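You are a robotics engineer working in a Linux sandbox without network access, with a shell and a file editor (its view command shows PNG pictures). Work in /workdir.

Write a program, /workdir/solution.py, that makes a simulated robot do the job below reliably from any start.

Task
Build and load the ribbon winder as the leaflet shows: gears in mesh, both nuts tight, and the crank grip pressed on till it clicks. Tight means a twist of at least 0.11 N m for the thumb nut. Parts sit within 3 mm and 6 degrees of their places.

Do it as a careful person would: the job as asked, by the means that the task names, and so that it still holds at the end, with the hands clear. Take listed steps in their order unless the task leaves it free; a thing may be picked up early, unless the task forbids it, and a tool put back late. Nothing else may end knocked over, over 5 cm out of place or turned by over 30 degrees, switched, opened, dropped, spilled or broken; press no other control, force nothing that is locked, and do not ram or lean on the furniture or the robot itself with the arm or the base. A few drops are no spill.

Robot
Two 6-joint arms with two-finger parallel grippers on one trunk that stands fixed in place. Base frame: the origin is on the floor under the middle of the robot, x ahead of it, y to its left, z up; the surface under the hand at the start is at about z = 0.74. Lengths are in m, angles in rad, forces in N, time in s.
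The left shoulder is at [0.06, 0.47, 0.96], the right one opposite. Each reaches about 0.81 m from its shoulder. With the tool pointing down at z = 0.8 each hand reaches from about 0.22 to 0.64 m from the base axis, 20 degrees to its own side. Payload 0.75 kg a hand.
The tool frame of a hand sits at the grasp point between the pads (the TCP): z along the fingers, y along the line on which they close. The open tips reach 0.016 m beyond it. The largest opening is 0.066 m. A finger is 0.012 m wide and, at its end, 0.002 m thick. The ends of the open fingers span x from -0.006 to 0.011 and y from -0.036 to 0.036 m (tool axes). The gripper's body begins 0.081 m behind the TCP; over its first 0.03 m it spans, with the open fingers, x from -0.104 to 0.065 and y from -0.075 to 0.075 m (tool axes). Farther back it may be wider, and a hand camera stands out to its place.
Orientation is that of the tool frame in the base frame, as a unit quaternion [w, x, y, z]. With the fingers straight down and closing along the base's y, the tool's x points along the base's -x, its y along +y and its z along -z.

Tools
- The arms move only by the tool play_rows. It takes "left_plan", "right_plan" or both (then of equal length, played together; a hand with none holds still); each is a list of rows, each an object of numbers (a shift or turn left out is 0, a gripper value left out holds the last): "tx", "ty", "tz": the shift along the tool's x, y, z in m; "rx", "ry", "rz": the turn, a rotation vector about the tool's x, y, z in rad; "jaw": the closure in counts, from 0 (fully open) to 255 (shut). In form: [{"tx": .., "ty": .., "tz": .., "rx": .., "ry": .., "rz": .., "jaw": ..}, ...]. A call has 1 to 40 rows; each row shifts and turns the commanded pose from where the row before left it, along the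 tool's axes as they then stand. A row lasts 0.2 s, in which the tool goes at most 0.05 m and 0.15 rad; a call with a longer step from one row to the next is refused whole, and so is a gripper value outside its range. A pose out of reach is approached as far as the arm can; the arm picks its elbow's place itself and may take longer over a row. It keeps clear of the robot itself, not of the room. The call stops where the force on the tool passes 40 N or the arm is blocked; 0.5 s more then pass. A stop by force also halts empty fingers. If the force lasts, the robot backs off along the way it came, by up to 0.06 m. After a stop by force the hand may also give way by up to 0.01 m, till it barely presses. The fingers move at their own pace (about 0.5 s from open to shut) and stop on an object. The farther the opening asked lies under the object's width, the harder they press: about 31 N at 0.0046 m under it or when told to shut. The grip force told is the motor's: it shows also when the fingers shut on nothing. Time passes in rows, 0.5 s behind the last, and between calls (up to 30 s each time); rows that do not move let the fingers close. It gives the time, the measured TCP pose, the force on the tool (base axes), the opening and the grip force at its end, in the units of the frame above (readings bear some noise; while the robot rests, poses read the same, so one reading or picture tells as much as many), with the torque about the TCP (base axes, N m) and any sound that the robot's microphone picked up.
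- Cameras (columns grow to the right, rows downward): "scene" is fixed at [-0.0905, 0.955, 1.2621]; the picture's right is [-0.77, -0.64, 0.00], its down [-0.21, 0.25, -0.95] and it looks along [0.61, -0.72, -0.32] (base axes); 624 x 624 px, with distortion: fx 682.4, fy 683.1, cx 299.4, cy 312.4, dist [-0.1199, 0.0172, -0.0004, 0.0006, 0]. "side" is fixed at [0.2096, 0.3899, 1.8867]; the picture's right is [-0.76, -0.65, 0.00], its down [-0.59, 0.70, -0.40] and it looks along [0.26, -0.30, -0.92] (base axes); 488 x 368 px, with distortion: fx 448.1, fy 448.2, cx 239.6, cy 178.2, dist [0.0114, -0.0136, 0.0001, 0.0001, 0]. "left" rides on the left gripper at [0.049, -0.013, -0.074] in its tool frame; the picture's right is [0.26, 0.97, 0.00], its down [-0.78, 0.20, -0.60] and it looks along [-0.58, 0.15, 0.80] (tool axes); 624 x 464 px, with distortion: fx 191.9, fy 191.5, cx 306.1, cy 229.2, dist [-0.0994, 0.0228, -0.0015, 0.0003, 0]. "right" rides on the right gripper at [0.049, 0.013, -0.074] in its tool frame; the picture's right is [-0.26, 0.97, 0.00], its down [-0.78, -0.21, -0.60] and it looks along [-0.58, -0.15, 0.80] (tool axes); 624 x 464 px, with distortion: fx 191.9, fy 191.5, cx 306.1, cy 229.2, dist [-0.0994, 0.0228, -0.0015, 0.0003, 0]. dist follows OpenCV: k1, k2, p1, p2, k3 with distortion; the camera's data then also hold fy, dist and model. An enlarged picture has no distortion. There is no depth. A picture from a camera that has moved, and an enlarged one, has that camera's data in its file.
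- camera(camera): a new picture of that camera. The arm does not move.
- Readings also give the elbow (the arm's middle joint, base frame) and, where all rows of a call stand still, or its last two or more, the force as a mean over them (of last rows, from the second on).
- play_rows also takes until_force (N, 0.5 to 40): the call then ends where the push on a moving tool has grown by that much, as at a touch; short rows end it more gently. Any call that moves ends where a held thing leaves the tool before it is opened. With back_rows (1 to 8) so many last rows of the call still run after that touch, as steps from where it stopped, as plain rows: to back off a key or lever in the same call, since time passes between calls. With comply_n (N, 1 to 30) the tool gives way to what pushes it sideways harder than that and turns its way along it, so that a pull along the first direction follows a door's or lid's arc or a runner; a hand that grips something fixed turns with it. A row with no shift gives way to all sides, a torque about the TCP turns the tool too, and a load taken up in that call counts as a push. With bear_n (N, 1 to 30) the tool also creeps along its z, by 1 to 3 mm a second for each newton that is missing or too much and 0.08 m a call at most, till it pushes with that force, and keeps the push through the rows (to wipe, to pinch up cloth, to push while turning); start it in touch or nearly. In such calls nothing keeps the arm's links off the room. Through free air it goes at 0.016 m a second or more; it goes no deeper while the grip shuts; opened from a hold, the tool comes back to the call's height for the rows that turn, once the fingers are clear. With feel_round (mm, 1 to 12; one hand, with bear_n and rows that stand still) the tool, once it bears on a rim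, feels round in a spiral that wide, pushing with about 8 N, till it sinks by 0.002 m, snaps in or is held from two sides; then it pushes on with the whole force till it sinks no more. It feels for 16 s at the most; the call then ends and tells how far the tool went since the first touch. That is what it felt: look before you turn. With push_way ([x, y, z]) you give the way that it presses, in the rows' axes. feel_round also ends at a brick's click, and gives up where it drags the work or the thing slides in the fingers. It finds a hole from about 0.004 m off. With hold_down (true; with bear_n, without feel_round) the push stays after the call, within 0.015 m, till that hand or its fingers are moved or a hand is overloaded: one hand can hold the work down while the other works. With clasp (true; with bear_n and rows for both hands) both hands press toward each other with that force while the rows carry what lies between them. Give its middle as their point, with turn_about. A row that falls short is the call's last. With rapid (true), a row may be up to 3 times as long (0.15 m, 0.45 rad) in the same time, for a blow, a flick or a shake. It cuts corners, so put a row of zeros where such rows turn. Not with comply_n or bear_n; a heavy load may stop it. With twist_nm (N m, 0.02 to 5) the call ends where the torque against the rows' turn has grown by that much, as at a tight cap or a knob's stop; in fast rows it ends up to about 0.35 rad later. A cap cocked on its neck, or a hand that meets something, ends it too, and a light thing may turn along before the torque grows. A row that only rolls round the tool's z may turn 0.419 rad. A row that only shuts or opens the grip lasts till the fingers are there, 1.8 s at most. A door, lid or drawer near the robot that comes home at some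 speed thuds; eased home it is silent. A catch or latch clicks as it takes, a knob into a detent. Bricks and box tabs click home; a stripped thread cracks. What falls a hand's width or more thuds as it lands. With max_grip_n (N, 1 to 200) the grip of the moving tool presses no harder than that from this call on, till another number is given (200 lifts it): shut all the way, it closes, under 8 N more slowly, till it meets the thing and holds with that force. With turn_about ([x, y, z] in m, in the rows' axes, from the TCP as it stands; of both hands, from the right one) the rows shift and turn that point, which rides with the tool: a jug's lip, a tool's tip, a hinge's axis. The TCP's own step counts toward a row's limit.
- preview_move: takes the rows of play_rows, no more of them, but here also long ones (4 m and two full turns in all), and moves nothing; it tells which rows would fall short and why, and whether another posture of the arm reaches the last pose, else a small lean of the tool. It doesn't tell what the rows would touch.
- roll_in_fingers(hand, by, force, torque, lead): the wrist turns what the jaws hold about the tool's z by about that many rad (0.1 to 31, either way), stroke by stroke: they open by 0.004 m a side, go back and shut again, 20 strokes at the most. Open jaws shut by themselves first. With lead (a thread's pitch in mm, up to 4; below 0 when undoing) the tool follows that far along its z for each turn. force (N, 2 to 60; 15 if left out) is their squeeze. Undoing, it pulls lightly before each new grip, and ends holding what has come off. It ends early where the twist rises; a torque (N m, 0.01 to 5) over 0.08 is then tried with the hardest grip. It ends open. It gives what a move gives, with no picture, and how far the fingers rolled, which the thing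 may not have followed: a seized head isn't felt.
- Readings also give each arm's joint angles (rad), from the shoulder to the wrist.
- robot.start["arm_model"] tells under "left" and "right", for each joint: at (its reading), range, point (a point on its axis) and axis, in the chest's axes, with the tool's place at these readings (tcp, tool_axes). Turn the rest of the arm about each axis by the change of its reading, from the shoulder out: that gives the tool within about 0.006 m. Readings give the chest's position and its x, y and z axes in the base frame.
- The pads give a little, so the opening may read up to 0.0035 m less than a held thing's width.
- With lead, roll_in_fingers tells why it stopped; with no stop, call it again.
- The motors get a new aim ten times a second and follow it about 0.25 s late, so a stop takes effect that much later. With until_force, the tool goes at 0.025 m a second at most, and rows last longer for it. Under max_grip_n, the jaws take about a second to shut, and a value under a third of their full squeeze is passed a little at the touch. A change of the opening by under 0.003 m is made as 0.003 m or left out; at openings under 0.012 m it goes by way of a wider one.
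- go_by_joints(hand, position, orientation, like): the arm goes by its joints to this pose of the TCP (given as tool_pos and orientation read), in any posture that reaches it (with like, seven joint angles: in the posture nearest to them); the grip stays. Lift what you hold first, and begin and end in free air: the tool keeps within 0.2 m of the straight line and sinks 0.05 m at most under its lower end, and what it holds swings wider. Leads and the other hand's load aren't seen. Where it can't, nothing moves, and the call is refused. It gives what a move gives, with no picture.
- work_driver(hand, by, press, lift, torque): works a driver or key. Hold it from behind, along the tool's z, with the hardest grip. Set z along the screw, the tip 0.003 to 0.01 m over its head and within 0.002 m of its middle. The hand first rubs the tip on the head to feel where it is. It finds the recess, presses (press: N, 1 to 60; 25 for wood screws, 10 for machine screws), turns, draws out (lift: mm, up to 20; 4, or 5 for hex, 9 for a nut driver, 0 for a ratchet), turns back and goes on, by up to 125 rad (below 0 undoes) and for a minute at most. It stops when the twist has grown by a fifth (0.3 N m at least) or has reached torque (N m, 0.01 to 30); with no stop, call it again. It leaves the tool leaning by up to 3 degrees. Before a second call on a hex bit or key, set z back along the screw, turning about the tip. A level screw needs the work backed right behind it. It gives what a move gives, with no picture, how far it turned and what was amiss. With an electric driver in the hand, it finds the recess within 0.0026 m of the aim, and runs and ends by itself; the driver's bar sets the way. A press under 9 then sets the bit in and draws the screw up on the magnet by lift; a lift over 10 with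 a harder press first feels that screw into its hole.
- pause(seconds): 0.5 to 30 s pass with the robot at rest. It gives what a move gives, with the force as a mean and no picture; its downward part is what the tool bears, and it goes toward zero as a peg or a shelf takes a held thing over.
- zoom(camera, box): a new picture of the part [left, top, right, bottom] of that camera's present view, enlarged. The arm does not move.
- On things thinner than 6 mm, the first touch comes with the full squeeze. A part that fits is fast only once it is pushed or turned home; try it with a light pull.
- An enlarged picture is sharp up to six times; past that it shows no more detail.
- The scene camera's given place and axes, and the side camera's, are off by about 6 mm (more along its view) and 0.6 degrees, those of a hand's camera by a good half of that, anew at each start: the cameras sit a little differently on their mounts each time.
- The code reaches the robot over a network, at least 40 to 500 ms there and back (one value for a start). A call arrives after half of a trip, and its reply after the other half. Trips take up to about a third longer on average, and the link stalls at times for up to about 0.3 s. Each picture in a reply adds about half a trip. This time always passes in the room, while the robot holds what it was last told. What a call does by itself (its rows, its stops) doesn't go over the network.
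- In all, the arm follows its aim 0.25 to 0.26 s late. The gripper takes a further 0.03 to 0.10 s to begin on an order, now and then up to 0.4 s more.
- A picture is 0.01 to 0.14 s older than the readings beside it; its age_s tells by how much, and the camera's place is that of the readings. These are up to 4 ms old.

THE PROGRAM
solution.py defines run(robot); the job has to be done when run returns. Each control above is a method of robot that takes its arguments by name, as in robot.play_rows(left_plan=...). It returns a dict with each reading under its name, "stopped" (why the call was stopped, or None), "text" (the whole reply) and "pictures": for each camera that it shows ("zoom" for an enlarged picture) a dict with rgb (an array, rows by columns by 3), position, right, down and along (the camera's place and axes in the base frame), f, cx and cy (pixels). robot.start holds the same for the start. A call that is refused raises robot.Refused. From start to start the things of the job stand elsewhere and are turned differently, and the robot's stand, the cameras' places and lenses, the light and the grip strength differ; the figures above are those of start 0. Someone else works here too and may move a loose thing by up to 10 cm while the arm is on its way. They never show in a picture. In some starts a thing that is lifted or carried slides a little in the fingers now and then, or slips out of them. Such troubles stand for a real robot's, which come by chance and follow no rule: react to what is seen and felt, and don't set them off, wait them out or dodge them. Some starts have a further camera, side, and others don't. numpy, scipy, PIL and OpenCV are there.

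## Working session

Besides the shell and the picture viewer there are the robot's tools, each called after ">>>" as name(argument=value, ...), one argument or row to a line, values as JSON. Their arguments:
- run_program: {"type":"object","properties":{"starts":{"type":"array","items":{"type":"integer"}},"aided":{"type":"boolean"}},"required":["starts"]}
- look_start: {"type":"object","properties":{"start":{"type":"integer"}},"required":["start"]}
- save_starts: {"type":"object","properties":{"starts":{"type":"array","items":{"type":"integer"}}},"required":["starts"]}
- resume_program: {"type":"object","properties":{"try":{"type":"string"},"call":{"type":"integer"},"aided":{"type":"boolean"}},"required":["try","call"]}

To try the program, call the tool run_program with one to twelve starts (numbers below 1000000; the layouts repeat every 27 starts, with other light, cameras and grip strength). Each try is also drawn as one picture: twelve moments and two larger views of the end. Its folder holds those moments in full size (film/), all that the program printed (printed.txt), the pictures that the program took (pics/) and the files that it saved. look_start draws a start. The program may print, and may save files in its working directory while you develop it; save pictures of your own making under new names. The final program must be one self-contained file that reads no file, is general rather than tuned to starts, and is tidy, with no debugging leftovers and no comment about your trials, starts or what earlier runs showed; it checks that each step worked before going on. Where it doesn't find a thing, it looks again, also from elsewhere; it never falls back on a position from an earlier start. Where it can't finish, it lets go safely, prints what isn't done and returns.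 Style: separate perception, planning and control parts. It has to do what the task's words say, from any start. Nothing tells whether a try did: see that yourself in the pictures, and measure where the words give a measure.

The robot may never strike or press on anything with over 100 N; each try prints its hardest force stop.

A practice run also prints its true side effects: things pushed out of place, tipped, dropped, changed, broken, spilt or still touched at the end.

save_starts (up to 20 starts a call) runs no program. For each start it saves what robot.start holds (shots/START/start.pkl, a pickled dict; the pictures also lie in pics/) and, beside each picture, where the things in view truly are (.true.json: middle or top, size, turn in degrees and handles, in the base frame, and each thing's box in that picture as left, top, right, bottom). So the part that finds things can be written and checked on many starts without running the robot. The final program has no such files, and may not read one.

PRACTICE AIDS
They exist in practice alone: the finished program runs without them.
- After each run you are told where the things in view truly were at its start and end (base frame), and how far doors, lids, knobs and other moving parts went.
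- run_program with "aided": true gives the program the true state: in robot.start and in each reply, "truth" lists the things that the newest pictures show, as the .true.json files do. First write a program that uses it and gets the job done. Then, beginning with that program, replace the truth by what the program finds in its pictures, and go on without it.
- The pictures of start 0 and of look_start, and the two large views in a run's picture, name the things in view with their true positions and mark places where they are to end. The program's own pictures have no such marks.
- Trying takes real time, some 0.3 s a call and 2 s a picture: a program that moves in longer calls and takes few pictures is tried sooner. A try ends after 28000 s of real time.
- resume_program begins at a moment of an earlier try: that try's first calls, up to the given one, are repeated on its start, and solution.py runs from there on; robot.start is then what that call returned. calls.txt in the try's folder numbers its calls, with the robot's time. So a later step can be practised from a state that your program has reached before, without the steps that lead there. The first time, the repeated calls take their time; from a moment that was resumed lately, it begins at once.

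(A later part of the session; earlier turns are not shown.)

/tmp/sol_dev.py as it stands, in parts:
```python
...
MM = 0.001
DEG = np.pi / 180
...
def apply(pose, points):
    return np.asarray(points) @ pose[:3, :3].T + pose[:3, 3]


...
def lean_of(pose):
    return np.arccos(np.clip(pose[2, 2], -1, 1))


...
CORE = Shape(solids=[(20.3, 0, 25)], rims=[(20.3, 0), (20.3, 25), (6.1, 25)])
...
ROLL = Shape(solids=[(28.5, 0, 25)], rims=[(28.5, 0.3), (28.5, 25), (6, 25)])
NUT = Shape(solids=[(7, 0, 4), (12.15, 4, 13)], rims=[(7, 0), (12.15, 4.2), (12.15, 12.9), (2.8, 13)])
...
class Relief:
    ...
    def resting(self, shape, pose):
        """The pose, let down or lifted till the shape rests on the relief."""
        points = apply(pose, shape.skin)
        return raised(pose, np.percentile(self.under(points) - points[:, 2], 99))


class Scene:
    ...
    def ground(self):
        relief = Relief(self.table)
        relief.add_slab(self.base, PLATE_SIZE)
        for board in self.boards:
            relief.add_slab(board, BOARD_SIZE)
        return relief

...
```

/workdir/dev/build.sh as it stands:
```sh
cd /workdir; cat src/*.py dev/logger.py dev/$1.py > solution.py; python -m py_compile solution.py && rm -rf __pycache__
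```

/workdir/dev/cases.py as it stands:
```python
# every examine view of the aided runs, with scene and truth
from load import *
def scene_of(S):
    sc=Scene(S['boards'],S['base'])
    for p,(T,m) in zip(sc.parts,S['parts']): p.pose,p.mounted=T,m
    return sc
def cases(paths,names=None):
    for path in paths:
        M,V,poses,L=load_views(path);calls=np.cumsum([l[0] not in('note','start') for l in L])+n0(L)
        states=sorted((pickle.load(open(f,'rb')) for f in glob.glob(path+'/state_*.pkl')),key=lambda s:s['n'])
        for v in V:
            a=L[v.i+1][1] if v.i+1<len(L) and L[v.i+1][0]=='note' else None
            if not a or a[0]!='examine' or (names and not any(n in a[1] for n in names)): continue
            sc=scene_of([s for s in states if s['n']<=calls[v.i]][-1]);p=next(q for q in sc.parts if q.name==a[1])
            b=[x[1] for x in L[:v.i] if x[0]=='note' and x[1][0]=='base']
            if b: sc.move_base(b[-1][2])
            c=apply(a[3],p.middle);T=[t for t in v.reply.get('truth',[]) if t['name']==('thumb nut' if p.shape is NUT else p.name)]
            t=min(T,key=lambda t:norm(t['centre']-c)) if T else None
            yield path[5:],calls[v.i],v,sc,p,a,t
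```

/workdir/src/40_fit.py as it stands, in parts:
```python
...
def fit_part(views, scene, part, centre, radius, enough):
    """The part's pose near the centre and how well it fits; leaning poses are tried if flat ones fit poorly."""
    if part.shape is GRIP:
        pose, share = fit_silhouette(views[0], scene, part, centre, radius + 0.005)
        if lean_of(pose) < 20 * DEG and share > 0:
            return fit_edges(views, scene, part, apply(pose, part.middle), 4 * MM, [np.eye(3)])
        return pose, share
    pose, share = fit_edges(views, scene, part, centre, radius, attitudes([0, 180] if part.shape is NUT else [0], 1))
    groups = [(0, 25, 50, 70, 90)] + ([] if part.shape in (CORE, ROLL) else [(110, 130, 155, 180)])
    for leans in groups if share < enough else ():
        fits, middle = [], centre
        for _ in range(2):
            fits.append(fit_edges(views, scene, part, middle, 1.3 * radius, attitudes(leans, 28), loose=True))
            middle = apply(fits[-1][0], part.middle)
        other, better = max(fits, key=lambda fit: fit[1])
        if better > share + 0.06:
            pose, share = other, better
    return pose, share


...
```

```bash
cd /workdir; cat src/20_shapes.py; cat dev/t.py; diff -r /tmp/src_042 src | head -5
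```

```text
# ======================================================================================
# Models of the things
# ======================================================================================

FIELD_STEP, FIELD_RIM = 0.1 * MM, 0.03


class Shape:
    """A thing made of upright cylinders, with the edges that it shows. Given in millimetres.

    solids: (radius, bottom, top, x, y); rims: (radius, height, x, y); paths: polylines.
    """

    def __init__(self, solids=(), rims=(), paths=(), step=1.5):
        self.solids = np.array([(*solid, 0, 0)[:5] for solid in solids], float).reshape(-1, 5) * MM
        self.step = step * MM
        points, tangents = [], []
        for radius, height, x, y in ((*rim, 0, 0)[:4] for rim in rims):
            ring = circle(int(np.clip(2 * np.pi * radius / step, 14, 56)))
            points.append((ring * radius + [x, y, height]) * MM)
            tangents.append(np.cross(UP, ring))
        for path in paths:
            for start, end in itertools.pairwise(np.array(path, float) * MM):
                line, along = self.segment(start, end)
                points.append(line)
                tangents.append(along)
        self.points, self.tangents = np.vstack(points), np.vstack(tangents)

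    def skin(self):
        """Points all over the solids' surface."""
        rings = []
        for radius, bottom, top, x, y in self.solids:
            section = [(radius, z) for z in np.arange(bottom, top, 2 * MM)]
            section += [(r, z) for r in np.arange(radius, 0, -1.2 * MM) for z in (bottom, top)]
            rings += [circle(int(r / MM * 5) + 3) * r + [x, y, z] for r, z in section]
        return np.vstack(rings)

    def joined(self, shape, pose):
        """This shape with another, upright one standing in it."""
        whole = Shape.__new__(Shape)
        solids = shape.solids.copy()
        solids[:, 1:3] += pose[2, 3]
        solids[:, 3:] = solids[:, 3:] @ pose[:2, :2].T + pose[:2, 3]
        whole.step, whole.solids = self.step, np.vstack([self.solids, solids])
        whole.points = np.vstack([self.points, apply(pose, shape.points)])
        whole.tangents = np.vstack([self.tangents, shape.tangents @ pose[:3, :3].T])
        return whole

    def segment(self, start, end):
        count = max(1, round(norm(end - start) / self.step))
        shares = (np.arange(count)[:, None] + 0.5) / count
        return start + (end - start) * shares, np.tile(unit(end - start), (count, 1))

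    def outline(self, eye):
        """Pieces of the curved sides' outline as seen from the eye."""
        for radius, bottom, top, x, y in self.solids:
            toward = eye[:2] - (x, y)
            if top - bottom > 4 * MM and norm(toward) > 1.5 * radius:
                for angle in bearing(toward) + np.array([1, -1]) * np.arccos(radius / norm(toward)):
                    foot = np.array([x + radius * np.cos(angle), y + radius * np.sin(angle), 0])
                    yield self.segment(foot + (bottom + MM) * UP, foot + (top - MM) * UP)

    def edges(self, eye):
        """Points and tangents of the edges that show from the eye, all in the shape's own frame."""
        pieces = [(self.points, self.tangents), *self.outline(eye)]
        points, tangents = (np.vstack(column) for column in zip(*pieces))
        shown = ~self.hides(points, eye, -0.15 * MM)
        return points[shown], tangents[shown]

    def hides(self, points, eye, margin):
        """Which of the points a solid, grown by the margin, hides from the eye."""
        radius, bottom, top = self.solids[:, :3].T
        way = (eye - points)[:, None]
        start = points[:, None, :2] - self.solids[:, 3:]
        a = np.sum(way[..., :2] ** 2, -1) + 1e-12
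        b = np.sum(way[..., :2] * start, -1)
        root = np.sqrt(np.maximum(b * b - a * (np.sum(start ** 2, -1) - (radius + margin) ** 2), 0))
        levels = np.array([bottom - margin - points[:, 2:], top + margin - points[:, 2:]]) / (way[..., 2] + 1e-12)
        enter = np.maximum(np.maximum((-b - root) / a, levels.min(0)), 0)
        leave = np.minimum(np.minimum((-b + root) / a, levels.max(0)), 1)
        return (enter < leave).any(1)


class Lathe(Shape):
    """A smoothly turned thing, given by (radius, height) along its profile."""

    def __init__(self, profile, rims):
        super().__init__([(min(a[0], b[0]), a[1], b[1]) for a, b in itertools.pairwise(profile)], rims)
        self.profile = np.array(profile) * MM

    def outline(self, eye):
        pieces = [self.segment(start, end) for start, end in itertools.pairwise(self.profile)]
        for corner, (before, after) in zip(self.profile[1:], itertools.pairwise(unit(np.diff(self.profile, axis=0)))):
            slopes = np.linspace(before, after, int((before[0] - after[0]).clip(0) / 0.06))
            pieces.append((np.tile(corner, (len(slopes), 1)), slopes))
        (radius, height), (widening, rise) = (np.vstack(column).T for column in zip(*pieces))
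        cosine = (radius + widening / rise * (eye[2] - height)) / (norm(eye[:2]) + 1e-9)
        keep = abs(cosine) < 1
        for sign in (1, -1):
            angle = bearing(eye) + sign * np.arccos(np.clip(cosine, -1, 1))
            points = np.c_[radius * np.cos(angle), radius * np.sin(angle), height]
            normals = np.c_[rise * np.cos(angle), rise * np.sin(angle), -widening]
            yield points[keep], unit(np.cross(normals, eye - points))[keep]

    def field(self):
        """The distance from the surface, below zero inside, on a grid of heights and radii round the thing."""
        radii, heights = np.meshgrid(*(np.arange(low + FIELD_STEP / 2, 0.08, FIELD_STEP) for low in (0, -FIELD_RIM)))
        inside = radii < np.interp(heights, self.profile[:, 1], self.profile[:, 0], 0, 0)
        cells = ndimage.distance_transform_edt(~inside) - ndimage.distance_transform_edt(inside)
        return (cells - 0.5 * np.sign(cells)) * FIELD_STEP

    def passing(self, eye, rays):
        """How far each ray from the eye passes beside the thing; below zero where it goes through."""
        half = self.profile[-1, 1] / 2
        depths = (rays @ (half * UP - eye))[:, None] + np.linspace(-half, half, 90)
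        points = eye + rays[:, None] * depths[..., None]
        cells = np.array([points[..., 2] + FIELD_RIM, norm(points[..., :2])]) / FIELD_STEP - 0.5
        return ndimage.map_coordinates(self.field, cells, order=1, mode="nearest").min(1)


class Thinned:
    """A shape whose edges count once where they hide one another, as a rim seen edge-on does."""

    def __init__(self, shape):
        self.shape = shape

    def edges(self, eye):
        points, tangents = self.shape.edges(eye)
        places = unit(points - eye) * norm(eye)
        crowd = (norm(places[:, None] - places) < 0.6 * self.shape.step).sum(1)
        keep = np.diff(np.floor(np.cumsum(1 / crowd)), prepend=0) > 0
        return points[keep], tangents[keep]


def circle(count):
    angles = np.linspace(0, 2 * np.pi, count, endpoint=False)
    return np.c_[np.cos(angles), np.sin(angles), 0 * angles]


def rectangle(length, width, height):
    return [(x * length / 2, y * width / 2, height) for x, y in ((-1, -1), (1, -1), (1, 1), (-1, 1), (-1, -1))]


BOARD_SIZE = (259.3, 229.3, 14)
PLATE_SIZE = (223.9, 98.9, 9.6)
BOARD = Shape(paths=[rectangle(*BOARD_SIZE)], step=10)
PLATE = Shape(paths=[rectangle(*PLATE_SIZE)], step=8)

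# The base's x runs from the supply post to the crank's stud.
CRANK_X, IDLER_X, SPINDLE_X, SUPPLY_X = 72.4, 24.4, -6.1, -77.0
BASE = Shape(
    solids=[(7, 9.6, 13, x) for x in (CRANK_X, IDLER_X, SPINDLE_X)]
    + [(3, 13, 37.5, CRANK_X), (2.5, 37.5, 46.5, CRANK_X), (3, 13, 30, IDLER_X), (3, 13, 76.5, SPINDLE_X),
       (2.5, 76.5, 85, SPINDLE_X), (9, 9.6, 35, SUPPLY_X), (26, 35, 38, SUPPLY_X), (4.5, 38, 69, SUPPLY_X),
       (2.5, 9.6, 69, -40.5, -38)],
    rims=[(7, 13, x) for x in (CRANK_X, IDLER_X, SPINDLE_X)] + [(26, 38, SUPPLY_X), (26, 35, SUPPLY_X)],
    paths=[rectangle(*PLATE_SIZE)], step=3.5)
PIN_X = 22.0
LARGE_GEAR = Shape(solids=[(32, 2, 6), (26.4, 0, 8), (11, 8, 23.9), (4.6, 8, 10, PIN_X), (3, 10, 22, PIN_X)],
                   rims=[(26.4, 8), (11, 8), (11, 23.9), (3.25, 24)])
HUB = Shape(solids=[(11, 8, 23.9)], rims=[(11, 23.9)])
PIN = Shape(solids=[(4.6, 8, 10), (3, 10, 22)], rims=[(4.6, 8), (4.6, 10), (3, 10), (3, 21), (2.2, 22)], step=1)
SMALL_GEAR = Shape(solids=[(19.6, 2, 6), (14.4, 0, 8), (8, 8, 17.9)], rims=[(14.4, 8), (8, 8), (8, 17.9), (3.25, 18)])
SPINDLE = Shape(solids=[(14.5, 2, 6), (7, 0, 22), (28.5, 22, 25), (4.95, 25, 63)],
                rims=[(28.5, 22), (28.5, 25), (4.95, 25), (4.95, 62.2), (3.25, 63)])
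CORE = Shape(solids=[(20.3, 0, 25)], rims=[(20.3, 0), (20.3, 25), (6.1, 25)])
FLANGE = Shape(solids=[(28.6, 0, 3), (11, 3, 12)], rims=[(28.6, 0), (28.6, 3), (11, 3), (11, 12), (5.35, 12)])
ROLL = Shape(solids=[(28.5, 0, 25)], rims=[(28.5, 0.3), (28.5, 25), (6, 25)])
NUT = Shape(solids=[(7, 0, 4), (12.15, 4, 13)], rims=[(7, 0), (12.15, 4.2), (12.15, 12.9), (2.8, 13)])
GRIP = Lathe(profile=[(6.5, 0), (6.5, 11), (6, 30), (7.5, 40), (7.5, 47.2), (7.1, 48.5), (6.3, 49.3),
                      (5, 49.8), (3, 49.9)], rims=[(6.5, 0), (6.5, 10.8)])


def squashed_core(gap, across):
    """The card core as fingers with that gap, closing along a line of its own frame, press it to an oval."""
    narrow = min(1, (gap / MM + 1.5) / 40.6)
    ring = np.vstack([circle(40), circle(1)]) * (1 + 0.4 * (1 - narrow), narrow, 0) @ rz(np.pi / 2 - bearing(across))
    rims = [ring * radius + height * UP for radius, height in ((20.3, 0), (20.3, 25), (6.1, 25))]
    return Shape([(20.2 * narrow, 0, 25)], paths=rims, step=3)


@dataclass(eq=False)
class Part:
    """A loose part of the kit and its place on the base. Sizes in millimetres."""
    name: str
    shape: Shape
    colour: str
    blob: tuple            # radius of its patch of colour, and the patch's height over the ground
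    pinch: tuple           # width and height at which the fingers take it
    post: tuple            # the x of its post on the base, the post's top and the part's seat
    rights_from: int       # the lean, in degrees, from which it falls upright
    squeeze: float = FULL_SQUEEZE
    pose: np.ndarray = None
    mounted: bool = False
    missed_at: tuple = ()  # places where it was sought in vain

    @property
    def middle(self):
        return UP * self.shape.solids[:, 2].max() / 2

    @property
    def rise(self):
        """How far its post reaches above its seat."""
        return (self.post[1] - self.post[2]) * MM

    @property
    def hover(self):
        """The height over its seat at which it is clear of its post and, for the grip, of the nut beside it."""
        return self.rise + (0.02 if self.shape is GRIP else 0.008)

    @property
    def centre(self):
        return apply(self.pose, self.middle)

    @property
    def radius(self):
        return norm(self.shape.skin - self.middle).max()

    def give_up_place(self):
        """Notes that the part is not to be had where it was thought to be."""
        self.missed_at, self.pose, self.mounted = (*self.missed_at, self.centre), None, False


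def make_kit():
    """The parts in the leaflet's order."""
    return [Part("large gear", LARGE_GEAR, "white", (28, 9), (22, 17), (CRANK_X, 46.5, 13), 65),
            Part("small gear", SMALL_GEAR, "yellow", (17, 9), (16, 14), (IDLER_X, 30, 13), 65),
            Part("geared spindle", SPINDLE, "black", (27, 24), (10, 32), (SPINDLE_X, 85, 13), 0),
            Part("empty core", CORE, "white", (19, 24), (40.6, 15), (SPINDLE_X, 85, 38), 50, squeeze=2),
            Part("top flange", FLANGE, "blue", (27, 4), (22, 9), (SPINDLE_X, 85, 63), 80),
            Part("spindle nut", NUT, "yellow", (11, 9), (24.5, 5.5), (SPINDLE_X, 85, 76.5), 50),
            Part("crank nut", NUT, "yellow", (11, 9), (24.5, 5.5), (CRANK_X, 46.5, 37.5), 50),
            Part("crank grip", GRIP, "red", (12, 8), (14, 36), (CRANK_X, 35, 23), 0),
            Part("supply roll", ROLL, "red", (28, 22), (57, 15), (SUPPLY_X, 69, 38), 50, squeeze=6)]
from cases import *
C=pickle.load(open('/tmp/nutcases.pkl','rb'));ims=[];rng=np.random.default_rng(0)
for name,n,v,sc,p,a,t in C:
    out=[]
    for c in (apply(a[3],p.middle),np.array(t['centre'])+[-2*MM,-4*MM,0]+rng.normal(0,3*MM,3)):
        t0=time.time();pose,sh=fit_part([v],sc,p,c,.009,.6)
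        out.append('%.2f l%.0f %s fill %.2f %.0fs'%(sh,lean_of(pose)/DEG,((apply(pose,p.middle)-t['centre'])/MM).round(),v.sample(v.project(apply(pose,NUT.skin)),v.paint('yellow')).mean(),time.time()-t0))
    print(name,n,'true',t.get('tilt'),'|',' | '.join(out))
diff -r /tmp/src_042/00_head.py src/00_head.py
2a3,5
> The hand cameras calibrate the arms and find the parts. The base is pulled to where the hands reach it
> from above, and the parts are fitted in the leaflet's order, each checked before the next.
> 
```

```bash
cd /workdir; grep -n "def fit_edges" -A48 /tmp/final_a.py; cat dev/cases.py; grep -n "class Relief\|class Ground\|def resting" -A16 src/25_scene.py
```

```text
1054:def fit_edges(views, scene, part, centre, radius, turns, loose=False):
1055-    """The best resting pose of the part near the centre, and the share of its edges that are seen.
1056-
1057-    A loose fit lets the part lean freely, also on other things.
1058-    """
1059-    ground = scene.relief([part]) if loose else scene.ground()
1060-    others = [body for body in scene.bodies([part]) if norm(body[1][:3, 3] - centre) < 0.2]
1061-    guesses = [ground.resting(part.shape, frame(turn, centre - turn @ part.middle)) for turn in turns]
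1062-    if loose:
1063-        sight = (centre - views[0].eye) / (centre - views[0].eye)[2] - UP
1064-        guesses = [shift(*sight * (apply(guess, part.middle) - centre)[2]) @ guess for guess in guesses]
1065-    slid = sorted((slide(views, part.shape, guess, radius, others, max(MM, radius / 6)) for guess in guesses),
1066-                  key=lambda result: -result[1])
1067-    fits = []
1068-    for pose, _ in slid[:12]:
1069-        if loose:
1070-            for spread, reach in ((spread_of(15, 15, 8, 8), 4), (spread_of(5, 5, 4, 4), 2)):
1071-                pose = refine(views, part.shape, pose, spread, np.geomspace(reach, 0.45, 7), others)
1072-        else:
1073-            pose = refine(views, part.shape, ground.resting(part.shape, pose), spread_of(10, 0.3, 4, 1),
1074-                          np.geomspace(2.5, 0.45, 6), others)
1075-        found, shown = edge_count(views, part.shape, pose, others)
1076-        fits.append((found - 0.35 * shown, found / (shown + 10), pose))
1077-    _, share, pose = max(fits, key=lambda fit: fit[0])
1078-    return turned_to_pin(views, pose, others) if part.shape is LARGE_GEAR else pose, share
1079-
1080-
1081-def fit_part(views, scene, part, centre, radius, enough):
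1082-    """The part's pose near the centre and how well it fits; leaning poses are tried if flat ones fit poorly."""
1083-    if part.shape is GRIP:
1084-        pose, share = fit_silhouette(views[0], scene, part, centre, radius + 0.005)
1085-        if lean_of(pose) < 20 * DEG and share > 0:
1086-            return fit_edges(views, scene, part, apply(pose, part.middle), 4 * MM, [np.eye(3)])
1087-        return pose, share
1088-    flipped = [] if part.shape in (CORE, ROLL) else [180]
1089-    pose, share = fit_edges(views, scene, part, centre, radius, attitudes([0] + flipped * (part.shape is NUT), 1))
1090-    if share < enough:
1091-        leans = [0, 25, 50, 70, 90] + [110, 130, 155, 180] * len(flipped)
1092-        fits = []
1093-        for _ in range(2):
1094-            fits.append(fit_edges(views, scene, part, centre, 1.3 * radius, attitudes(leans, 28), loose=True))
1095-            centre = apply(fits[-1][0], part.middle)
1096-        other, better = max(fits, key=lambda fit: fit[1])
1097-        if better > share + 0.06:
1098-            return other, better
1099-    return pose, share
1100-
1101-
1102-def find_part(views, scene, part):
# every examine view of the aided runs, with scene and truth
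from load import *
def scene_of(S):
    sc=Scene(S['boards'],S['base'])
    for p,(T,m) in zip(sc.parts,S['parts']): p.pose,p.mounted=T,m
    return sc
def cases(paths,names=None):
    for path in paths:
        M,V,poses,L=load_views(path);calls=np.cumsum([l[0] not in('note','start') for l in L])+n0(L)
        states=sorted((pickle.load(open(f,'rb')) for f in glob.glob(path+'/state_*.pkl')),key=lambda s:s['n'])
        for v in V:
            a=L[v.i+1][1] if v.i+1<len(L) and L[v.i+1][0]=='note' else None
            if not a or a[0]!='examine' or (names and not any(n in a[1] for n in names)): continue
            sc=scene_of([s for s in states if s['n']<=calls[v.i]][-1]);p=next(q for q in sc.parts if q.name==a[1])
            b=[x[1] for x in L[:v.i] if x[0]=='note' and x[1][0]=='base']
            if b: sc.move_base(b[-1][2])
            c=apply(a[3],p.middle);T=[t for t in v.reply.get('truth',[]) if t['name']==('thumb nut' if p.shape is NUT else p.name)]
            t=min(T,key=lambda t:norm(t['centre']-c)) if T else None
            yield path[5:],calls[v.i],v,sc,p,a,t
22:class Relief:
23-    """The height of what stands on the table, at each place."""
24-
25-    def __init__(self, table):
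26-        self.heights = np.full(np.int32(np.ptp(MAP_AREA, axis=1) / MAP_STEP), table, np.float32)
27-
28-    def cells(self, points):
29-        cells = np.clip(np.rint((points[..., :2] - MAP_CORNER) / MAP_STEP), 0, np.array(self.heights.shape) - 1)
30-        return cells[..., 0].astype(int), cells[..., 1].astype(int)
31-
32-    def add_slab(self, pose, size):
33-        corners = apply(pose, np.array(rectangle(*size)[:4]) * MM)
34-        cv2.fillConvexPoly(self.heights, np.int32(self.cells(corners))[::-1].T.copy(), float(corners[:, 2].mean()))
35-
36-    def add_points(self, points):
37-        np.maximum.at(self.heights, self.cells(points), points[:, 2])
38-
--
42:    def resting(self, shape, pose):
43-        """The pose, let down or lifted till the shape rests on the relief."""
44-        points = apply(pose, shape.skin)
45-        return raised(pose, np.percentile(self.under(points) - points[:, 2], 99))
46-
47-
48-class Scene:
49-    """What is known of the things on the table."""
50-
51-    def __init__(self, boards, base):
52-        self.boards, self.base = boards, base
53-        self.table = boards[0][2, 3]
54-        self.parts = make_kit()
55-
56-    def holds(self, points, beyond=0.135):
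57-        """Which points lie in the kit's part of the table, at most so far beyond the boards' middles."""
58-        xs, ys = np.array([board[:2, 3] for board in self.boards]).T
```

```bash
cd /workdir; cat > dev/t2.py <<'E'
from cases import *
# all logged close looks with a poor flat fit: old against new
paths=sorted(p for p in glob.glob('runs/03[89]_*')+glob.glob('runs/04[1245]_*') if glob.glob(p+'/state_*.pkl'))
paths=paths[int(sys.argv[1])::2]
for path in paths:
  try: C=list(cases([path],['gear','spindle','core','flange','roll']))
  except Exception as e: print(path,'skip',repr(e)[:60]);continue
  for name,n,v,sc,p,a,t in C:
    if len(a)>4 or t is None or (a[2]>=.6 and lean_of(a[3])<5*DEG) or p.shape is NUT: continue
    c=apply(a[3],p.middle);pose,sh=fit_part([v],sc,p,c,.009,.6)
    sunk=lambda T:(sc.ground().resting(p.shape,T)[2,3]-T[2,3])/MM
    print(name,n,p.name,'old %.2f l%.0f sunk %.0f'%(a[2],lean_of(a[3])/DEG,sunk(a[3])),((c-t['centre'])/MM).round(),'new %.2f l%.0f sunk %.0f'%(sh,lean_of(pose)/DEG,sunk(pose)),'true',t.get('tilt'),((apply(pose,p.middle)-t['centre'])/MM).round(),flush=True)
E
sh dev/build.sh full; (timeout 550 python dev/t2.py 0 > /tmp/o0.txt 2>&1 & timeout 550 python dev/t2.py 1 > /tmp/o1.txt 2>&1; wait); cat /tmp/o0.txt /tmp/o1.txt
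```

```text
Traceback (most recent call last):
  File "/workdir/dev/t2.py", line 1, in <module>
    from cases import *
  File "/workdir/dev/cases.py", line 2, in <module>
    from load import *
  File "/workdir/dev/load.py", line 7, in <module>
    np.set_printoptions(suppress=True,linewidth=190,precision=2)
    ^^
NameError: name 'np' is not defined
038_start16 58 large gear old 0.52 l0 sunk -2 [ 0. -3.  3.] new 0.53 l0 sunk -1 true 0 [ 1. -3.  2.]
038_start16 116 geared spindle old 0.59 l0 sunk -0 [ 3. -3.  3.] new 0.71 l126 sunk 1 true 0 [  5.  -3. -12.]
038_start16 148 empty core old 0.56 l0 sunk 1 [ 3. -2.  1.] new 0.64 l1 sunk 2 true 0 [ 4. -3.  1.]
038_start4 198 top flange old 0.58 l0 sunk 0 [-6.  4. -3.] new 0.60 l0 sunk 0 true 0 [-6.  4. -2.]
038_start7 61 large gear old 0.08 l130 sunk -2 [ 22. -83.   9.] new 0.17 l130 sunk -2 true 0 [ 24. -58.   9.]
038_start7 78 large gear old 0.56 l0 sunk -2 [-5. -5.  2.] new 0.62 l1 sunk -2 true 0 [-5. -5.  3.]
039_start9 179 empty core old 0.58 l0 sunk 0 [-10.   4.  -1.] new 0.58 l0 sunk 0 true 0 [-10.   4.  -1.]
041_start13 53 large gear old 0.58 l0 sunk -1 [ 0. -2. -1.] new 0.57 l0 sunk -1 true 0 [ 0. -2. -1.]
041_start13 187 top flange old 0.58 l0 sunk -0 [ 3. -2. -2.] new 0.70 l180 sunk 9 true 0 [  3.  -2. -11.]
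041_start15 56 large gear old 0.56 l0 sunk -1 [-1.  1.  0.] new 0.56 l0 sunk -1 true 0 [-1.  1.  0.]
041_start15 158 empty core old 0.55 l0 sunk 0 [-2.  1. -1.] new 0.53 l0 sunk 0 true 0 [-2.  1. -1.]
042_start19 58 large gear old 0.57 l0 sunk -1 [-3. -4.  0.] new 0.55 l0 sunk -2 true 0 [-4. -4.  0.]
042_start19 153 empty core old 0.59 l0 sunk -0 [-1. -4. -0.] new 0.59 l0 sunk -0 true 0 [-1. -4. -0.]
045_start112 57 large gear old 0.10 l110 sunk -0 [-26.  67.  12.] new 0.11 l90 sunk -0 true 0 [-18.  57.  16.]
045_start112 74 large gear old 0.55 l0 sunk -1 [-0.  4. -0.] new 0.58 l0 sunk -2 true 0 [-0.  4. -0.]
045_start112 168 empty core old 0.58 l0 sunk 0 [-5.  3. -1.] new 0.58 l0 sunk 0 true 0 [-5.  3. -1.]
045_start115 64 large gear old 0.58 l0 sunk -1 [-4. -7.  1.] new 0.58 l0 sunk -1 true 0 [-4. -7.  1.]
045_start115 126 geared spindle old 0.59 l0 sunk -0 [ 2. -7.  0.] new 0.70 l180 sunk 16 true 0 [  2.  -7. -16.]
045_start115 160 empty core old 0.56 l0 sunk 1 [ 3. -6. -0.] new 0.62 l1 sunk 2 true 0 [ 3. -6. -1.]
045_start115 566 supply roll old 0.23 l35 sunk 4 [43. 25.  9.] new 0.05 l0 sunk 0 true 0 [43. 28. -0.]
045_start120 197 empty core old 0.56 l0 sunk 0 [ 1.  2. -0.] new 0.56 l0 sunk 0 true 0 [ 1.  2. -0.]
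045_start120 228 top flange old 0.57 l0 sunk -0 [ 1.  2. -0.] new 0.71 l180 sunk 8 true 0 [-0.  3. -9.]
```

```bash
cd /workdir; python - <<'E'
s=open('src/40_fit.py').read()
old='''    groups = [(0, 25, 50, 70, 90)] + ([] if part.shape in (CORE, ROLL) else [(110, 130, 155, 180)])
'''
new='''    upright, flipped = (0, 25, 50, 70, 90), (110, 130, 155, 180)
    groups = {NUT: [upright, flipped], CORE: [upright], ROLL: [upright]}.get(part.shape, [upright + flipped])
'''
assert old in s
open('src/40_fit.py','w').write(s.replace(old,new))
E
sh dev/build.sh full; sleep 1; (timeout 550 python dev/t2.py 0 > /tmp/o0.txt 2>&1 & sleep 3; timeout 550 python dev/t2.py 1 > /tmp/o1.txt 2>&1; wait); cat /tmp/o0.txt /tmp/o1.txt
```

```text
038_start10 65 large gear old 0.48 l0 sunk -1 [ 3. -1. -1.] new 0.51 l0 sunk -1 true 0 [ 2. -1. -1.]
038_start10 155 empty core old 0.56 l0 sunk 1 [ 2.  0. -2.] new 0.63 l1 sunk 1 true 0 [ 2.  0. -2.]
038_start10 210 top flange old 0.04 l0 sunk 0 [26. 84. -3.] new 0.04 l0 sunk 0 true 0 [26. 84. -2.]
038_start2 64 large gear old 0.59 l0 sunk -1 [-4. -8. -0.] new 0.57 l0 sunk -1 true 0 [-4. -8. -1.]
038_start2 100 small gear old 0.01 l0 sunk 0 [-77. -32.  -1.] new 0.01 l0 sunk 0 true 0 [-77. -32.  -1.]
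038_start2 230 empty core old 0.55 l0 sunk -0 [ 3. -7. -0.] new 0.63 l1 sunk 0 true 0 [ 3. -8. -1.]
038_start6 164 empty core old 0.57 l0 sunk 1 [-4.  1.  0.] new 0.61 l0 sunk 1 true 0 [-4.  1.  1.]
039_start11 58 large gear old 0.54 l0 sunk -1 [ 3. -3.  2.] new 0.54 l0 sunk -1 true 0 [ 3. -3.  2.]
039_start8 55 large gear old 0.55 l0 sunk -1 [-6.  3.  1.] new 0.56 l0 sunk -2 true 0 [-6.  3.  1.]
041_start12 241 top flange old 0.57 l0 sunk -1 [1. 2. 0.] new 0.61 l0 sunk -1 true 0 [0. 3. 1.]
041_start14 163 empty core old 0.59 l0 sunk -0 [-5.  4.  0.] new 0.59 l0 sunk -0 true 0 [-5.  4.  0.]
042_start1 72 large gear old 0.58 l0 sunk -1 [-6. -4.  1.] new 0.58 l0 sunk -1 true 0 [-6. -4.  1.]
042_start1 182 empty core old 0.52 l0 sunk -0 [-1. -3.  1.] new 0.60 l1 sunk 1 true 0 [-1. -3.  0.]
042_start18 57 large gear old 0.59 l0 sunk -3 [4. 2. 4.] new 0.59 l0 sunk -3 true 0 [4. 2. 4.]
042_start18 122 geared spindle old 0.54 l0 sunk -0 [3. 3. 3.] new 0.49 l0 sunk -0 true 0 [2. 2. 3.]
042_start18 187 top flange old 0.59 l0 sunk -0 [2. 2. 2.] new 0.62 l0 sunk -1 true 0 [2. 2. 2.]
045_start110 77 large gear old 0.52 l0 sunk -1 [-5. -7. -1.] new 0.52 l0 sunk -1 true 0 [-5. -7. -1.]
045_start114 61 large gear old 0.53 l0 sunk -1 [-6.  0.  2.] new 0.53 l0 sunk -1 true 0 [-6.  0.  2.]
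045_start118 62 large gear old 0.38 l108 sunk 2 [-39.  26.  10.] new 0.37 l108 sunk 2 true 0 [-39.  26.  11.]
045_start118 163 small gear old 0.51 l0 sunk -2 [ 2. -1. -5.] new 0.70 l9 sunk -5 true 6 [ 1.  0. -0.]
038_start16 58 large gear old 0.52 l0 sunk -2 [ 0. -3.  3.] new 0.53 l0 sunk -1 true 0 [ 1. -3.  2.]
038_start16 116 geared spindle old 0.59 l0 sunk -0 [ 3. -3.  3.] new 0.59 l0 sunk -0 true 0 [ 3. -3.  3.]
038_start16 148 empty core old 0.56 l0 sunk 1 [ 3. -2.  1.] new 0.64 l1 sunk 2 true 0 [ 4. -3.  1.]
038_start4 198 top flange old 0.58 l0 sunk 0 [-6.  4. -3.] new 0.60 l0 sunk 0 true 0 [-6.  4. -2.]
038_start7 61 large gear old 0.08 l130 sunk -2 [ 22. -83.   9.] new 0.17 l130 sunk -2 true 0 [ 24. -58.   9.]
038_start7 78 large gear old 0.56 l0 sunk -2 [-5. -5.  2.] new 0.62 l1 sunk -2 true 0 [-5. -5.  3.]
039_start9 179 empty core old 0.58 l0 sunk 0 [-10.   4.  -1.] new 0.58 l0 sunk 0 true 0 [-10.   4.  -1.]
041_start13 53 large gear old 0.58 l0 sunk -1 [ 0. -2. -1.] new 0.57 l0 sunk -1 true 0 [ 0. -2. -1.]
041_start13 187 top flange old 0.58 l0 sunk -0 [ 3. -2. -2.] new 0.58 l0 sunk -0 true 0 [ 3. -2. -2.]
041_start15 56 large gear old 0.56 l0 sunk -1 [-1.  1.  0.] new 0.56 l0 sunk -1 true 0 [-1.  1.  0.]
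041_start15 158 empty core old 0.55 l0 sunk 0 [-2.  1. -1.] new 0.53 l0 sunk 0 true 0 [-2.  1. -1.]
042_start19 58 large gear old 0.57 l0 sunk -1 [-3. -4.  0.] new 0.55 l0 sunk -2 true 0 [-4. -4.  0.]
042_start19 153 empty core old 0.59 l0 sunk -0 [-1. -4. -0.] new 0.59 l0 sunk -0 true 0 [-1. -4. -0.]
045_start112 57 large gear old 0.10 l110 sunk -0 [-26.  67.  12.] new 0.32 l111 sunk -2 true 0 [-21.  47.  13.]
045_start112 74 large gear old 0.55 l0 sunk -1 [-0.  4. -0.] new 0.58 l0 sunk -2 true 0 [-0.  4. -0.]
045_start112 168 empty core old 0.58 l0 sunk 0 [-5.  3. -1.] new 0.58 l0 sunk 0 true 0 [-5.  3. -1.]
045_start115 64 large gear old 0.58 l0 sunk -1 [-4. -7.  1.] new 0.58 l0 sunk -1 true 0 [-4. -7.  1.]
045_start115 126 geared spindle old 0.59 l0 sunk -0 [ 2. -7.  0.] new 0.59 l0 sunk -0 true 0 [ 2. -7.  0.]
045_start115 160 empty core old 0.56 l0 sunk 1 [ 3. -6. -0.] new 0.62 l1 sunk 2 true 0 [ 3. -6. -1.]
045_start115 566 supply roll old 0.23 l35 sunk 4 [43. 25.  9.] new 0.05 l0 sunk 0 true 0 [43. 28. -0.]
045_start120 197 empty core old 0.56 l0 sunk 0 [ 1.  2. -0.] new 0.56 l0 sunk 0 true 0 [ 1.  2. -0.]
045_start120 228 top flange old 0.57 l0 sunk -0 [ 1.  2. -0.] new 0.58 l0 sunk -1 true 0 [-0.  3.  0.]
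```

```bash
cd /workdir; (timeout 550 python dev/t.py > /tmp/o0.txt 2>&1 & sleep 4; timeout 550 python dev/surv.py runs/039_start12 runs/038_start7 runs/038_start10 runs/045_start115 runs/045_start118 runs/045_start120 > /tmp/o1.txt 2>&1; wait); cat /tmp/o0.txt /tmp/o1.txt | cut -c1-260
```

```text
038_start10 340 true 38 | 0.75 l38 [ 4.  0. -3.] fill 0.82 1s | 0.76 l38 [ 4.  0. -2.] fill 0.81 1s
038_start6 235 true 0 | 0.11 l0 [-67.  89.  10.] fill 0.00 1s | 0.00 l0 [-11. -15.   0.] fill 0.00 1s
038_start7 360 true 56 | 0.21 l0 [-11. -19.   9.] fill 0.41 1s | 0.54 l52 [ 1.  0. -3.] fill 0.63 1s
038_start7 378 true 56 | 0.70 l54 [-1. -4. -4.] fill 0.80 2s | 0.70 l54 [-1. -4. -4.] fill 0.80 2s
038_start7 381 true 56 | 0.62 l57 [-2. -6. -2.] fill 0.70 1s | 0.59 l50 [-1. -6. -1.] fill 0.89 1s
041_start15 229 true 0 | 0.41 l177 [-1.  1.  2.] fill 0.73 1s | 0.51 l3 [-1.  1. -1.] fill 0.67 1s
045_start112 235 true 0 | 0.69 l0 [-0.  3. -1.] fill 0.77 0s | 0.69 l0 [-0.  3. -1.] fill 0.77 0s
045_start115 331 true 56 | 0.61 l50 [-3. -7.  0.] fill 0.64 1s | 0.61 l50 [-3. -7.  0.] fill 0.64 1s
045_start115 347 true 34 | 0.31 l0 [-12.  -1.  12.] fill 0.47 1s | 0.42 l29 [-3. -7.  0.] fill 0.43 1s
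045_start115 365 true 13 | 0.45 l26 [-9. -9.  3.] fill 0.76 1s | 0.65 l172 [ 3. -7. -5.] fill 0.87 1s
045_start115 382 true 13 | 0.68 l12 [-1. -7. -2.] fill 0.89 1s | 0.68 l12 [-1. -7. -2.] fill 0.89 1s
045_start115 385 true 13 | 0.58 l169 [-2. -7.  2.] fill 0.85 1s | 0.69 l12 [-2. -6. -1.] fill 0.89 1s
045_start118 405 true 38 | 0.74 l37 [ 4.  0. -1.] fill 0.81 1s | 0.74 l37 [ 4.  0. -1.] fill 0.81 1s
039_start12 13s 5 | 5 | 3 | 2 | 2 | 4 | 5 | 4 l88/88 az-128 | 2
038_start7 10s 8 | 8 | 8 | 7 | 9 | 7 | 14 l180/56 | 7 l89/89 az87 | 8
038_start10 10s 4 | 4 | 4 | 3 | 4 | 4 | 5 l0/38 | 6 l89/89 az-155 | 5
045_start115 10s 9 | 8 | 9 | 9 | 9 | 8 | 13 l0/56 | 7 l89/89 az-96 | 9
045_start118 13s 3 | 2 | 3 | 2 | 2 | 3 | 4 l0/38 | 4 l88/89 az-153 | 3
045_start120 14s 6 | 5 | 2 | 2 | 3 | 4 | 6 | 4 l88/88 az-129 | 2
```

```bash
cd /workdir; cat src/70_job.py | sed -n 1,330p
```

```text
# ======================================================================================
# The job
# ======================================================================================

# Place, inward turn and tilt of the left hand for each picture of its half of the table; the right mirrors it.
SURVEY = [((0.42, 0.33, 0.98), 0, 25), ((0.52, 0.38, 0.95), 0, 25), ((0.50, 0.38, 0.96), 85, 10),
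          ((0.50, 0.17, 0.96), -60, 5), ((0.45, 0.10, 0.95), 10, 25), ((0.36, 0.12, 0.96), 55, 10)]
FINGER_BOX = (180, 140, 440, 333)
STROKE = 2.6                # the wrist's roll either way when it runs a nut down
THREAD_START = 5 * MM       # a nut's height over its seat when it meets the thread
FIRM = 0.21                 # N m with the wrist's friction: the twist aimed at for a nut
TIGHT = 0.145               # the twist that will do, if reached twice, where the fingers slip sooner
HOVER = 0.1                 # the height at which a part is brought over the base
TEETH = 8 * MM              # a gear's height over its seat when its teeth are clear of the others
ATTEMPTS = 8


@dataclass
class Load:
    """A part in a hand's fingers."""
    arm: Arm
    part: Part
    width: float
    held: np.ndarray       # the part's pose in the tool's frame

    @property
    def pose(self):
        return self.arm.pose @ self.held


class Job:
    """Takes the leaflet's steps in order, and checks each."""

    def __init__(self, robot):
        self.link = Link(robot)
        self.arms = {side: Arm(self.link, side) for side in SIDES}
        self.models = [arm.model for arm in self.arms.values()]
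        self.scene = self.load = None
        self.to_do = [part.name for part in make_kit()]

    # ---- getting about ----

    def travel(self, arm, pose):
        """Takes the hand, with what it holds, over the things on the table to the pose."""
        part, points = None, np.zeros((0, 3))
        if self.load and self.load.arm is arm:
            part, points = self.load.part, apply(self.load.held, self.load.part.shape.skin[::3])
        arm.follow(plan_travel(arm.model, Room(self.scene.relief([part])), arm.pose, pose, arm.gap, points))

    def park(self, arm):
        rest = hand_pose((0.3, SIDES[arm.side] * 0.45, 1.0), 0)
        if norm(rest[:3, 3] - arm.pose[:3, 3]) > 0.03:
            if self.scene:
                self.travel(arm, rest)
            else:
                arm.swing(rest)

    def use(self, side):
        """The arm of that side, once the other is out of its way."""
        self.park(next(arm for arm in self.arms.values() if arm.side != side))
        return self.arms[side]

    # ---- looking ----

    def tour(self, arm):
        """Pictures of the arm's half of the table."""
        views, sign = [], SIDES[arm.side]
        for (x, y, z), yaw, tilt in SURVEY:
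            arm.swing(hand_pose((x, sign * y, z), -sign * yaw * DEG, tilt * DEG))
            views.append(arm.look())
        return views

    def look_at_fingers(self, arm):
        """Finds the camera's mount from the open fingers against the bare table; gives the picture."""
        for y in (0.2, 0.32, 0.1):
            arm.model.errors[:] = 0
            arm.swing(hand_pose((0.27, SIDES[arm.side] * y, 0.9), 0, -0.2))
            view = arm.zoom(FINGER_BOX)
            if calibrate_mount(view):
                return view
        raise Trouble(f"the {arm.side} camera does not see its fingers")

    def survey(self):
        """Calibrates the arms and finds the things on the table."""
        finger_views, views = [], []
        for side in SIDES:
            arm = self.use(side)
            finger_views.append(self.look_at_fingers(arm))
            own = self.tour(arm)
            balance_white(arm.model, own)
            views += own
        *boards, plate = calibrate_arms(self.models, finger_views, views)
        self.scene = read_scene(views, boards, plate)

    def search(self, part):
        """Looks for a part that is not where it was, first round there and then all over the table."""
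        views = []
        near = sorted(SIDES, key=lambda side: norm(self.arms[side].pose[:3, 3] - self.scene.base[:3, 3]))
        for side in near:
            arm = self.use(side)
            arm.line(raised(arm.pose, max(0, self.scene.table + 0.16 - apply(arm.pose, PINCH)[2])))
            views += [arm.look()] + self.tour(arm)
            part.pose = find_part(views, self.scene, part)
            if part.pose is not None:
                return
        raise Trouble(f"the {part.name} is nowhere to be seen")

    def inspect(self, part, side, pose):
        """Looks closely at a part from the pose; False if it had to be searched for."""
        arm = self.use(side)
        arm.jaws(FULL_GAP)
        self.travel(arm, pose)
        found = examine([arm.zoom_on(part.centre + (part.radius + 0.012) * BALL)], self.scene, part)
        if found is None:
            part.give_up_place()
            self.search(part)
            return False
        part.pose = found
        return True

    def measure_base(self):
        """Measures the base from above, and looks further round if it isn't there."""
        side, pose = plan_look(self.scene, self.models, self.scene.base[:3, 3] + 0.09 * UP)
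        arm = self.use(side)
        self.travel(arm, pose)
        views = [arm.look()]
        pose, share = find_base(views, self.scene)
        if share < 0.5:
            pose, share = find_base(views + self.tour(arm), self.scene)
        note("base", round(share, 2), pose)
        if share < 0.4:
            raise Trouble("the base is nowhere to be seen")
        self.scene.move_base(pose)

    def track_base(self, arm, view):
        """Updates the base's pose from a picture, with a wider one if it isn't where it was."""
        pose, share = fit_base([view], self.scene, self.scene.base)
        if share < 0.5:
            pose, share = max((pose, share), find_base([view, arm.look()], self.scene), key=lambda fit: fit[1])
        note("base", round(share, 2), pose, twist_between(self.scene.base, pose))
        if share < 0.3:
            raise Trouble("the base is not where it was")
        self.scene.move_base(pose)

    # ---- handling ----

    def take(self, part, planner):
        """Picks the part up by the planner's move, after a close look; gives the move."""
        seen_from = None
        for _ in range(6):
            if part.pose is None:
                self.search(part)
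            move = planner()
            if move is None and seen_from is not None:
                part.give_up_place()
                raise Trouble(f"the {part.name} lies where no hand can take it")
            if move is None:
                side, pose = plan_look(self.scene, self.models, part.centre)
            else:
                side, pose = move.take.model.side, raised(move.take.pose, 0.03)
            if seen_from is not None and seen_from[0] == side and norm((pose - seen_from[1])[:3, 3]) < 0.03:
                self.pinch(self.use(side), part, move.take)
                return move
            seen_from = (side, pose) if self.inspect(part, side, pose) else None
        raise Trouble(f"the {part.name} could not be made out")

    def pinch(self, arm, part, take):
        """Goes down on the part, grips it and lifts it."""
        arm.jaws(take.opening)
        top = apply(part.pose, part.shape.skin)[:, 2].max()
        over = raised(take.pose, max(top - apply(take.pose, PINCH)[2] + 0.004, 0.008))
        self.travel(arm, over)
        arm.settle(over, within=MM)
        arm.line(raised(take.pose, 2 * MM), 0.004)
        arm.settle(take.pose, within=MM, tries=2)
        note("take", part.name, twist_between(arm.pose, take.pose), take.width, take.opening, take.pose)
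        if arm.lower(take.pose, 0.004) > 0.009:
            raise Trouble(f"the fingers did not get down to the {part.name}")
        arm.jaws(0, part.squeeze)
        note("gap", arm.gap)
        if not -0.007 < arm.gap - take.width < 0.004:
            raise Trouble(f"the {part.name} was missed")
        held = inv(arm.pose) @ take.swung
        held[1, 3] -= apply(held, apply(take.grasp, PINCH) * UP)[1]
        self.load, part.mounted = Load(arm, part, take.width, held), False
        arm.line(raised(arm.pose, 0.02), 0.008)

    def let_go(self):
        load, self.load = self.load, None
        load.part.pose = load.pose
        load.arm.jaws(load.width + OPENING)
        load.arm.line(raised(load.arm.pose, 0.03), 0.008)

    def sight(self, around=()):
        """Measures how the part sits in the fingers, in a picture that takes in some other points too."""
        load = self.load
        view = load.arm.zoom_on(np.vstack([apply(load.pose, load.part.shape.skin[::7] * 1.1), *around]))
        load.held, share = fit_held(view, load.part, load.held)
        note("held", load.part.name, round(share, 2), load.pose)
        if share < 0.25:
            raise Trouble(f"the {load.part.name} is not seen in the fingers")
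        load.part.pose = load.pose
        return view

    def set_down(self, put, goal, keep_out=nowhere):
        """Carries the load to a free place and lets it go there."""
        load = self.load
        arm, part = load.arm, load.part
        for _ in range(3):
            self.travel(arm, raised(put, 0.02))
            self.sight()
            planned, put = put, aligned(put, load.held, goal)
            if norm(twist_between(planned, put)[:3]) < 5 * DEG:
                break
            tiers = staging_tiers(self.scene, self.models, part, keep_out)
            put, goal = plan_put(self.scene, arm.model, part, load.held, load.width, tiers)
        arm.line(raised(put, 0.004), 0.006)
        arm.settle(raised(put, 0.004), within=MM)
        arm.lower(raised(put, -0.001), 0.004)
        self.let_go()
        if lean_of(part.pose) < (part.rights_from + 5) * DEG:
            part.pose = frame(rz(yaw_of(part.pose)), part.pose[:3, 3])
        part.pose = self.scene.ground().resting(part.shape, part.pose)

    def clear_away(self, part, keep_out):
        """Moves a part out of the area that keep_out tells."""
        move = self.take(part, lambda: plan_staging(self.scene, self.models, part, keep_out))
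        self.set_down(move.put, move.goal, keep_out)

    def bring_base(self):
        """Pulls the base to where the hands reach its posts, after clearing its way."""
        begun = any(part.mounted for part in self.scene.parts)
        for tows in range(5):
            if base_in_reach(self.models, self.scene.base, 0.028 if begun or tows > 2 else 0.012):
                return
            way = plan_drag(self.scene, self.models)

            def swept(points, margin):
                return np.any([plate_covers(pose, points, margin) for pose in way], 0)

            for part in self.scene.parts:
                if part.pose is not None and not part.mounted and swept(part.centre, part.radius + 0.015):
                    self.clear_away(part, swept)
            self.tow(way)
        raise Trouble("the base could not be brought within reach")

    def tow(self, way):
        """Pulls the base along the way by a bare post, and measures where it has got to."""
        side, grasp = plan_towing_grasp(self.scene, self.models)
        arm = self.use(side)
        arm.jaws(0.024)
        self.travel(arm, raised(grasp, 0.05))
        before = self.scene.base
        self.track_base(arm, arm.look())
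        pose = self.scene.base
        if norm((pose - before)[:3, 3]) > 0.01:
            return
        grasp = shift(*(pose - before)[:3, 3]) @ grasp
        arm.line(raised(grasp, 0.04), 0.008)
        arm.line(grasp, 0.008)
        arm.settle(grasp, within=MM)
        arm.jaws(0)
        note("gap", arm.gap)
        start, post = arm.pose, self.scene.tow_post()
        arm.haul([towing_pose(arm.model, start, apply(pose, post), apply(step, post)) for step in way])
        towed = arm.pose @ inv(start) @ pose
        self.scene.move_base(frame(rz(yaw_of(towed)), (*towed[:2, 3], pose[2, 3])))
        arm.jaws(0.024)
        arm.line(raised(arm.pose, 0.07), 0.01)
        self.measure_base()

    # ---- putting parts on their posts ----

    def fetch(self, part):
        """Brings the part over its post, by way of handier places if need be."""
        for _ in range(6):
            move = self.take(part, lambda: plan_fetch(self.scene, self.models, part))
            if not move.staging:
                break
            self.set_down(move.put, move.goal)
        else:
            raise Trouble(f"the {part.name} cannot be brought to its post")
        load = self.load
        self.travel(load.arm, raised(move.put, HOVER - part.post[2] * MM))
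        self.sight()
        self.track_base(load.arm, load.arm.look())
        put, _ = plan_put(self.scene, load.arm.model, part, load.held, load.width, [[(self.scene.seat(part), 0)]])
        self.travel(load.arm, raised(put, part.hover))

    def height(self):
        """How high the load is over its seat."""
        return (inv(self.scene.seat(self.load.part)) @ self.load.pose)[2, 3]

    def aim(self):
        """Brings the load just over its post, as one picture shows both; gives the tool's pose at the seat."""
        arm, part = self.load.arm, self.load.part
        top = raised(self.scene.seat(part), part.rise)[:3, 3]
        self.track_base(arm, self.sight([top + 0.03 * BALL, top - 0.03 * UP + 0.04 * BALL]))
        seat, held = self.scene.seat(part), self.load.held
        if part.shape is NUT:
            if lean_of(held) < 172 * DEG or norm(held[:2, 3]) > 0.004:
                raise Trouble(f"the {part.name} sits askew in the fingers")
            held = frame(ry(np.pi), held[:3, 3])
        seated = aligned(arm.pose, held, seat)
        if part.shape is GRIP:
            arm.settle(raised(seated, part.hover), held[:3, 3], MM)
        arm.line(raised(seated, part.rise + 0.003), 0.004)
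        arm.settle(raised(seated, part.rise + 0.003), held[:3, 3], 0.6 * MM)
        note("offer", (inv(seat) @ self.load.pose)[:3, 3] - part.rise * UP)
        return seated

    def back_off(self):
        """Lifts the load clear of its post."""
        arm = self.load.arm
        arm.line(raised(arm.pose, 0.003), 0.003, free=False)
        arm.line(raised(arm.pose, self.load.part.hover - self.height()), 0.004)

    def enter(self):
        """Starts the load on its post; gives the tool's pose at the seat."""
        arm, rise = self.load.arm, self.load.part.rise
        for _ in range(4):
            seated = self.aim()
            for depth in (0.003, 0.007):
                arm.line(raised(seated, rise - depth), 0.003, free=False)
            note("entry", (self.height() - rise) / MM, arm.force)
            if self.height() > rise - 0.004:
                arm.feel()
                note("felt", (self.height() - rise) / MM, arm.force)
            if -0.004 < self.height() < rise - 0.004:
```

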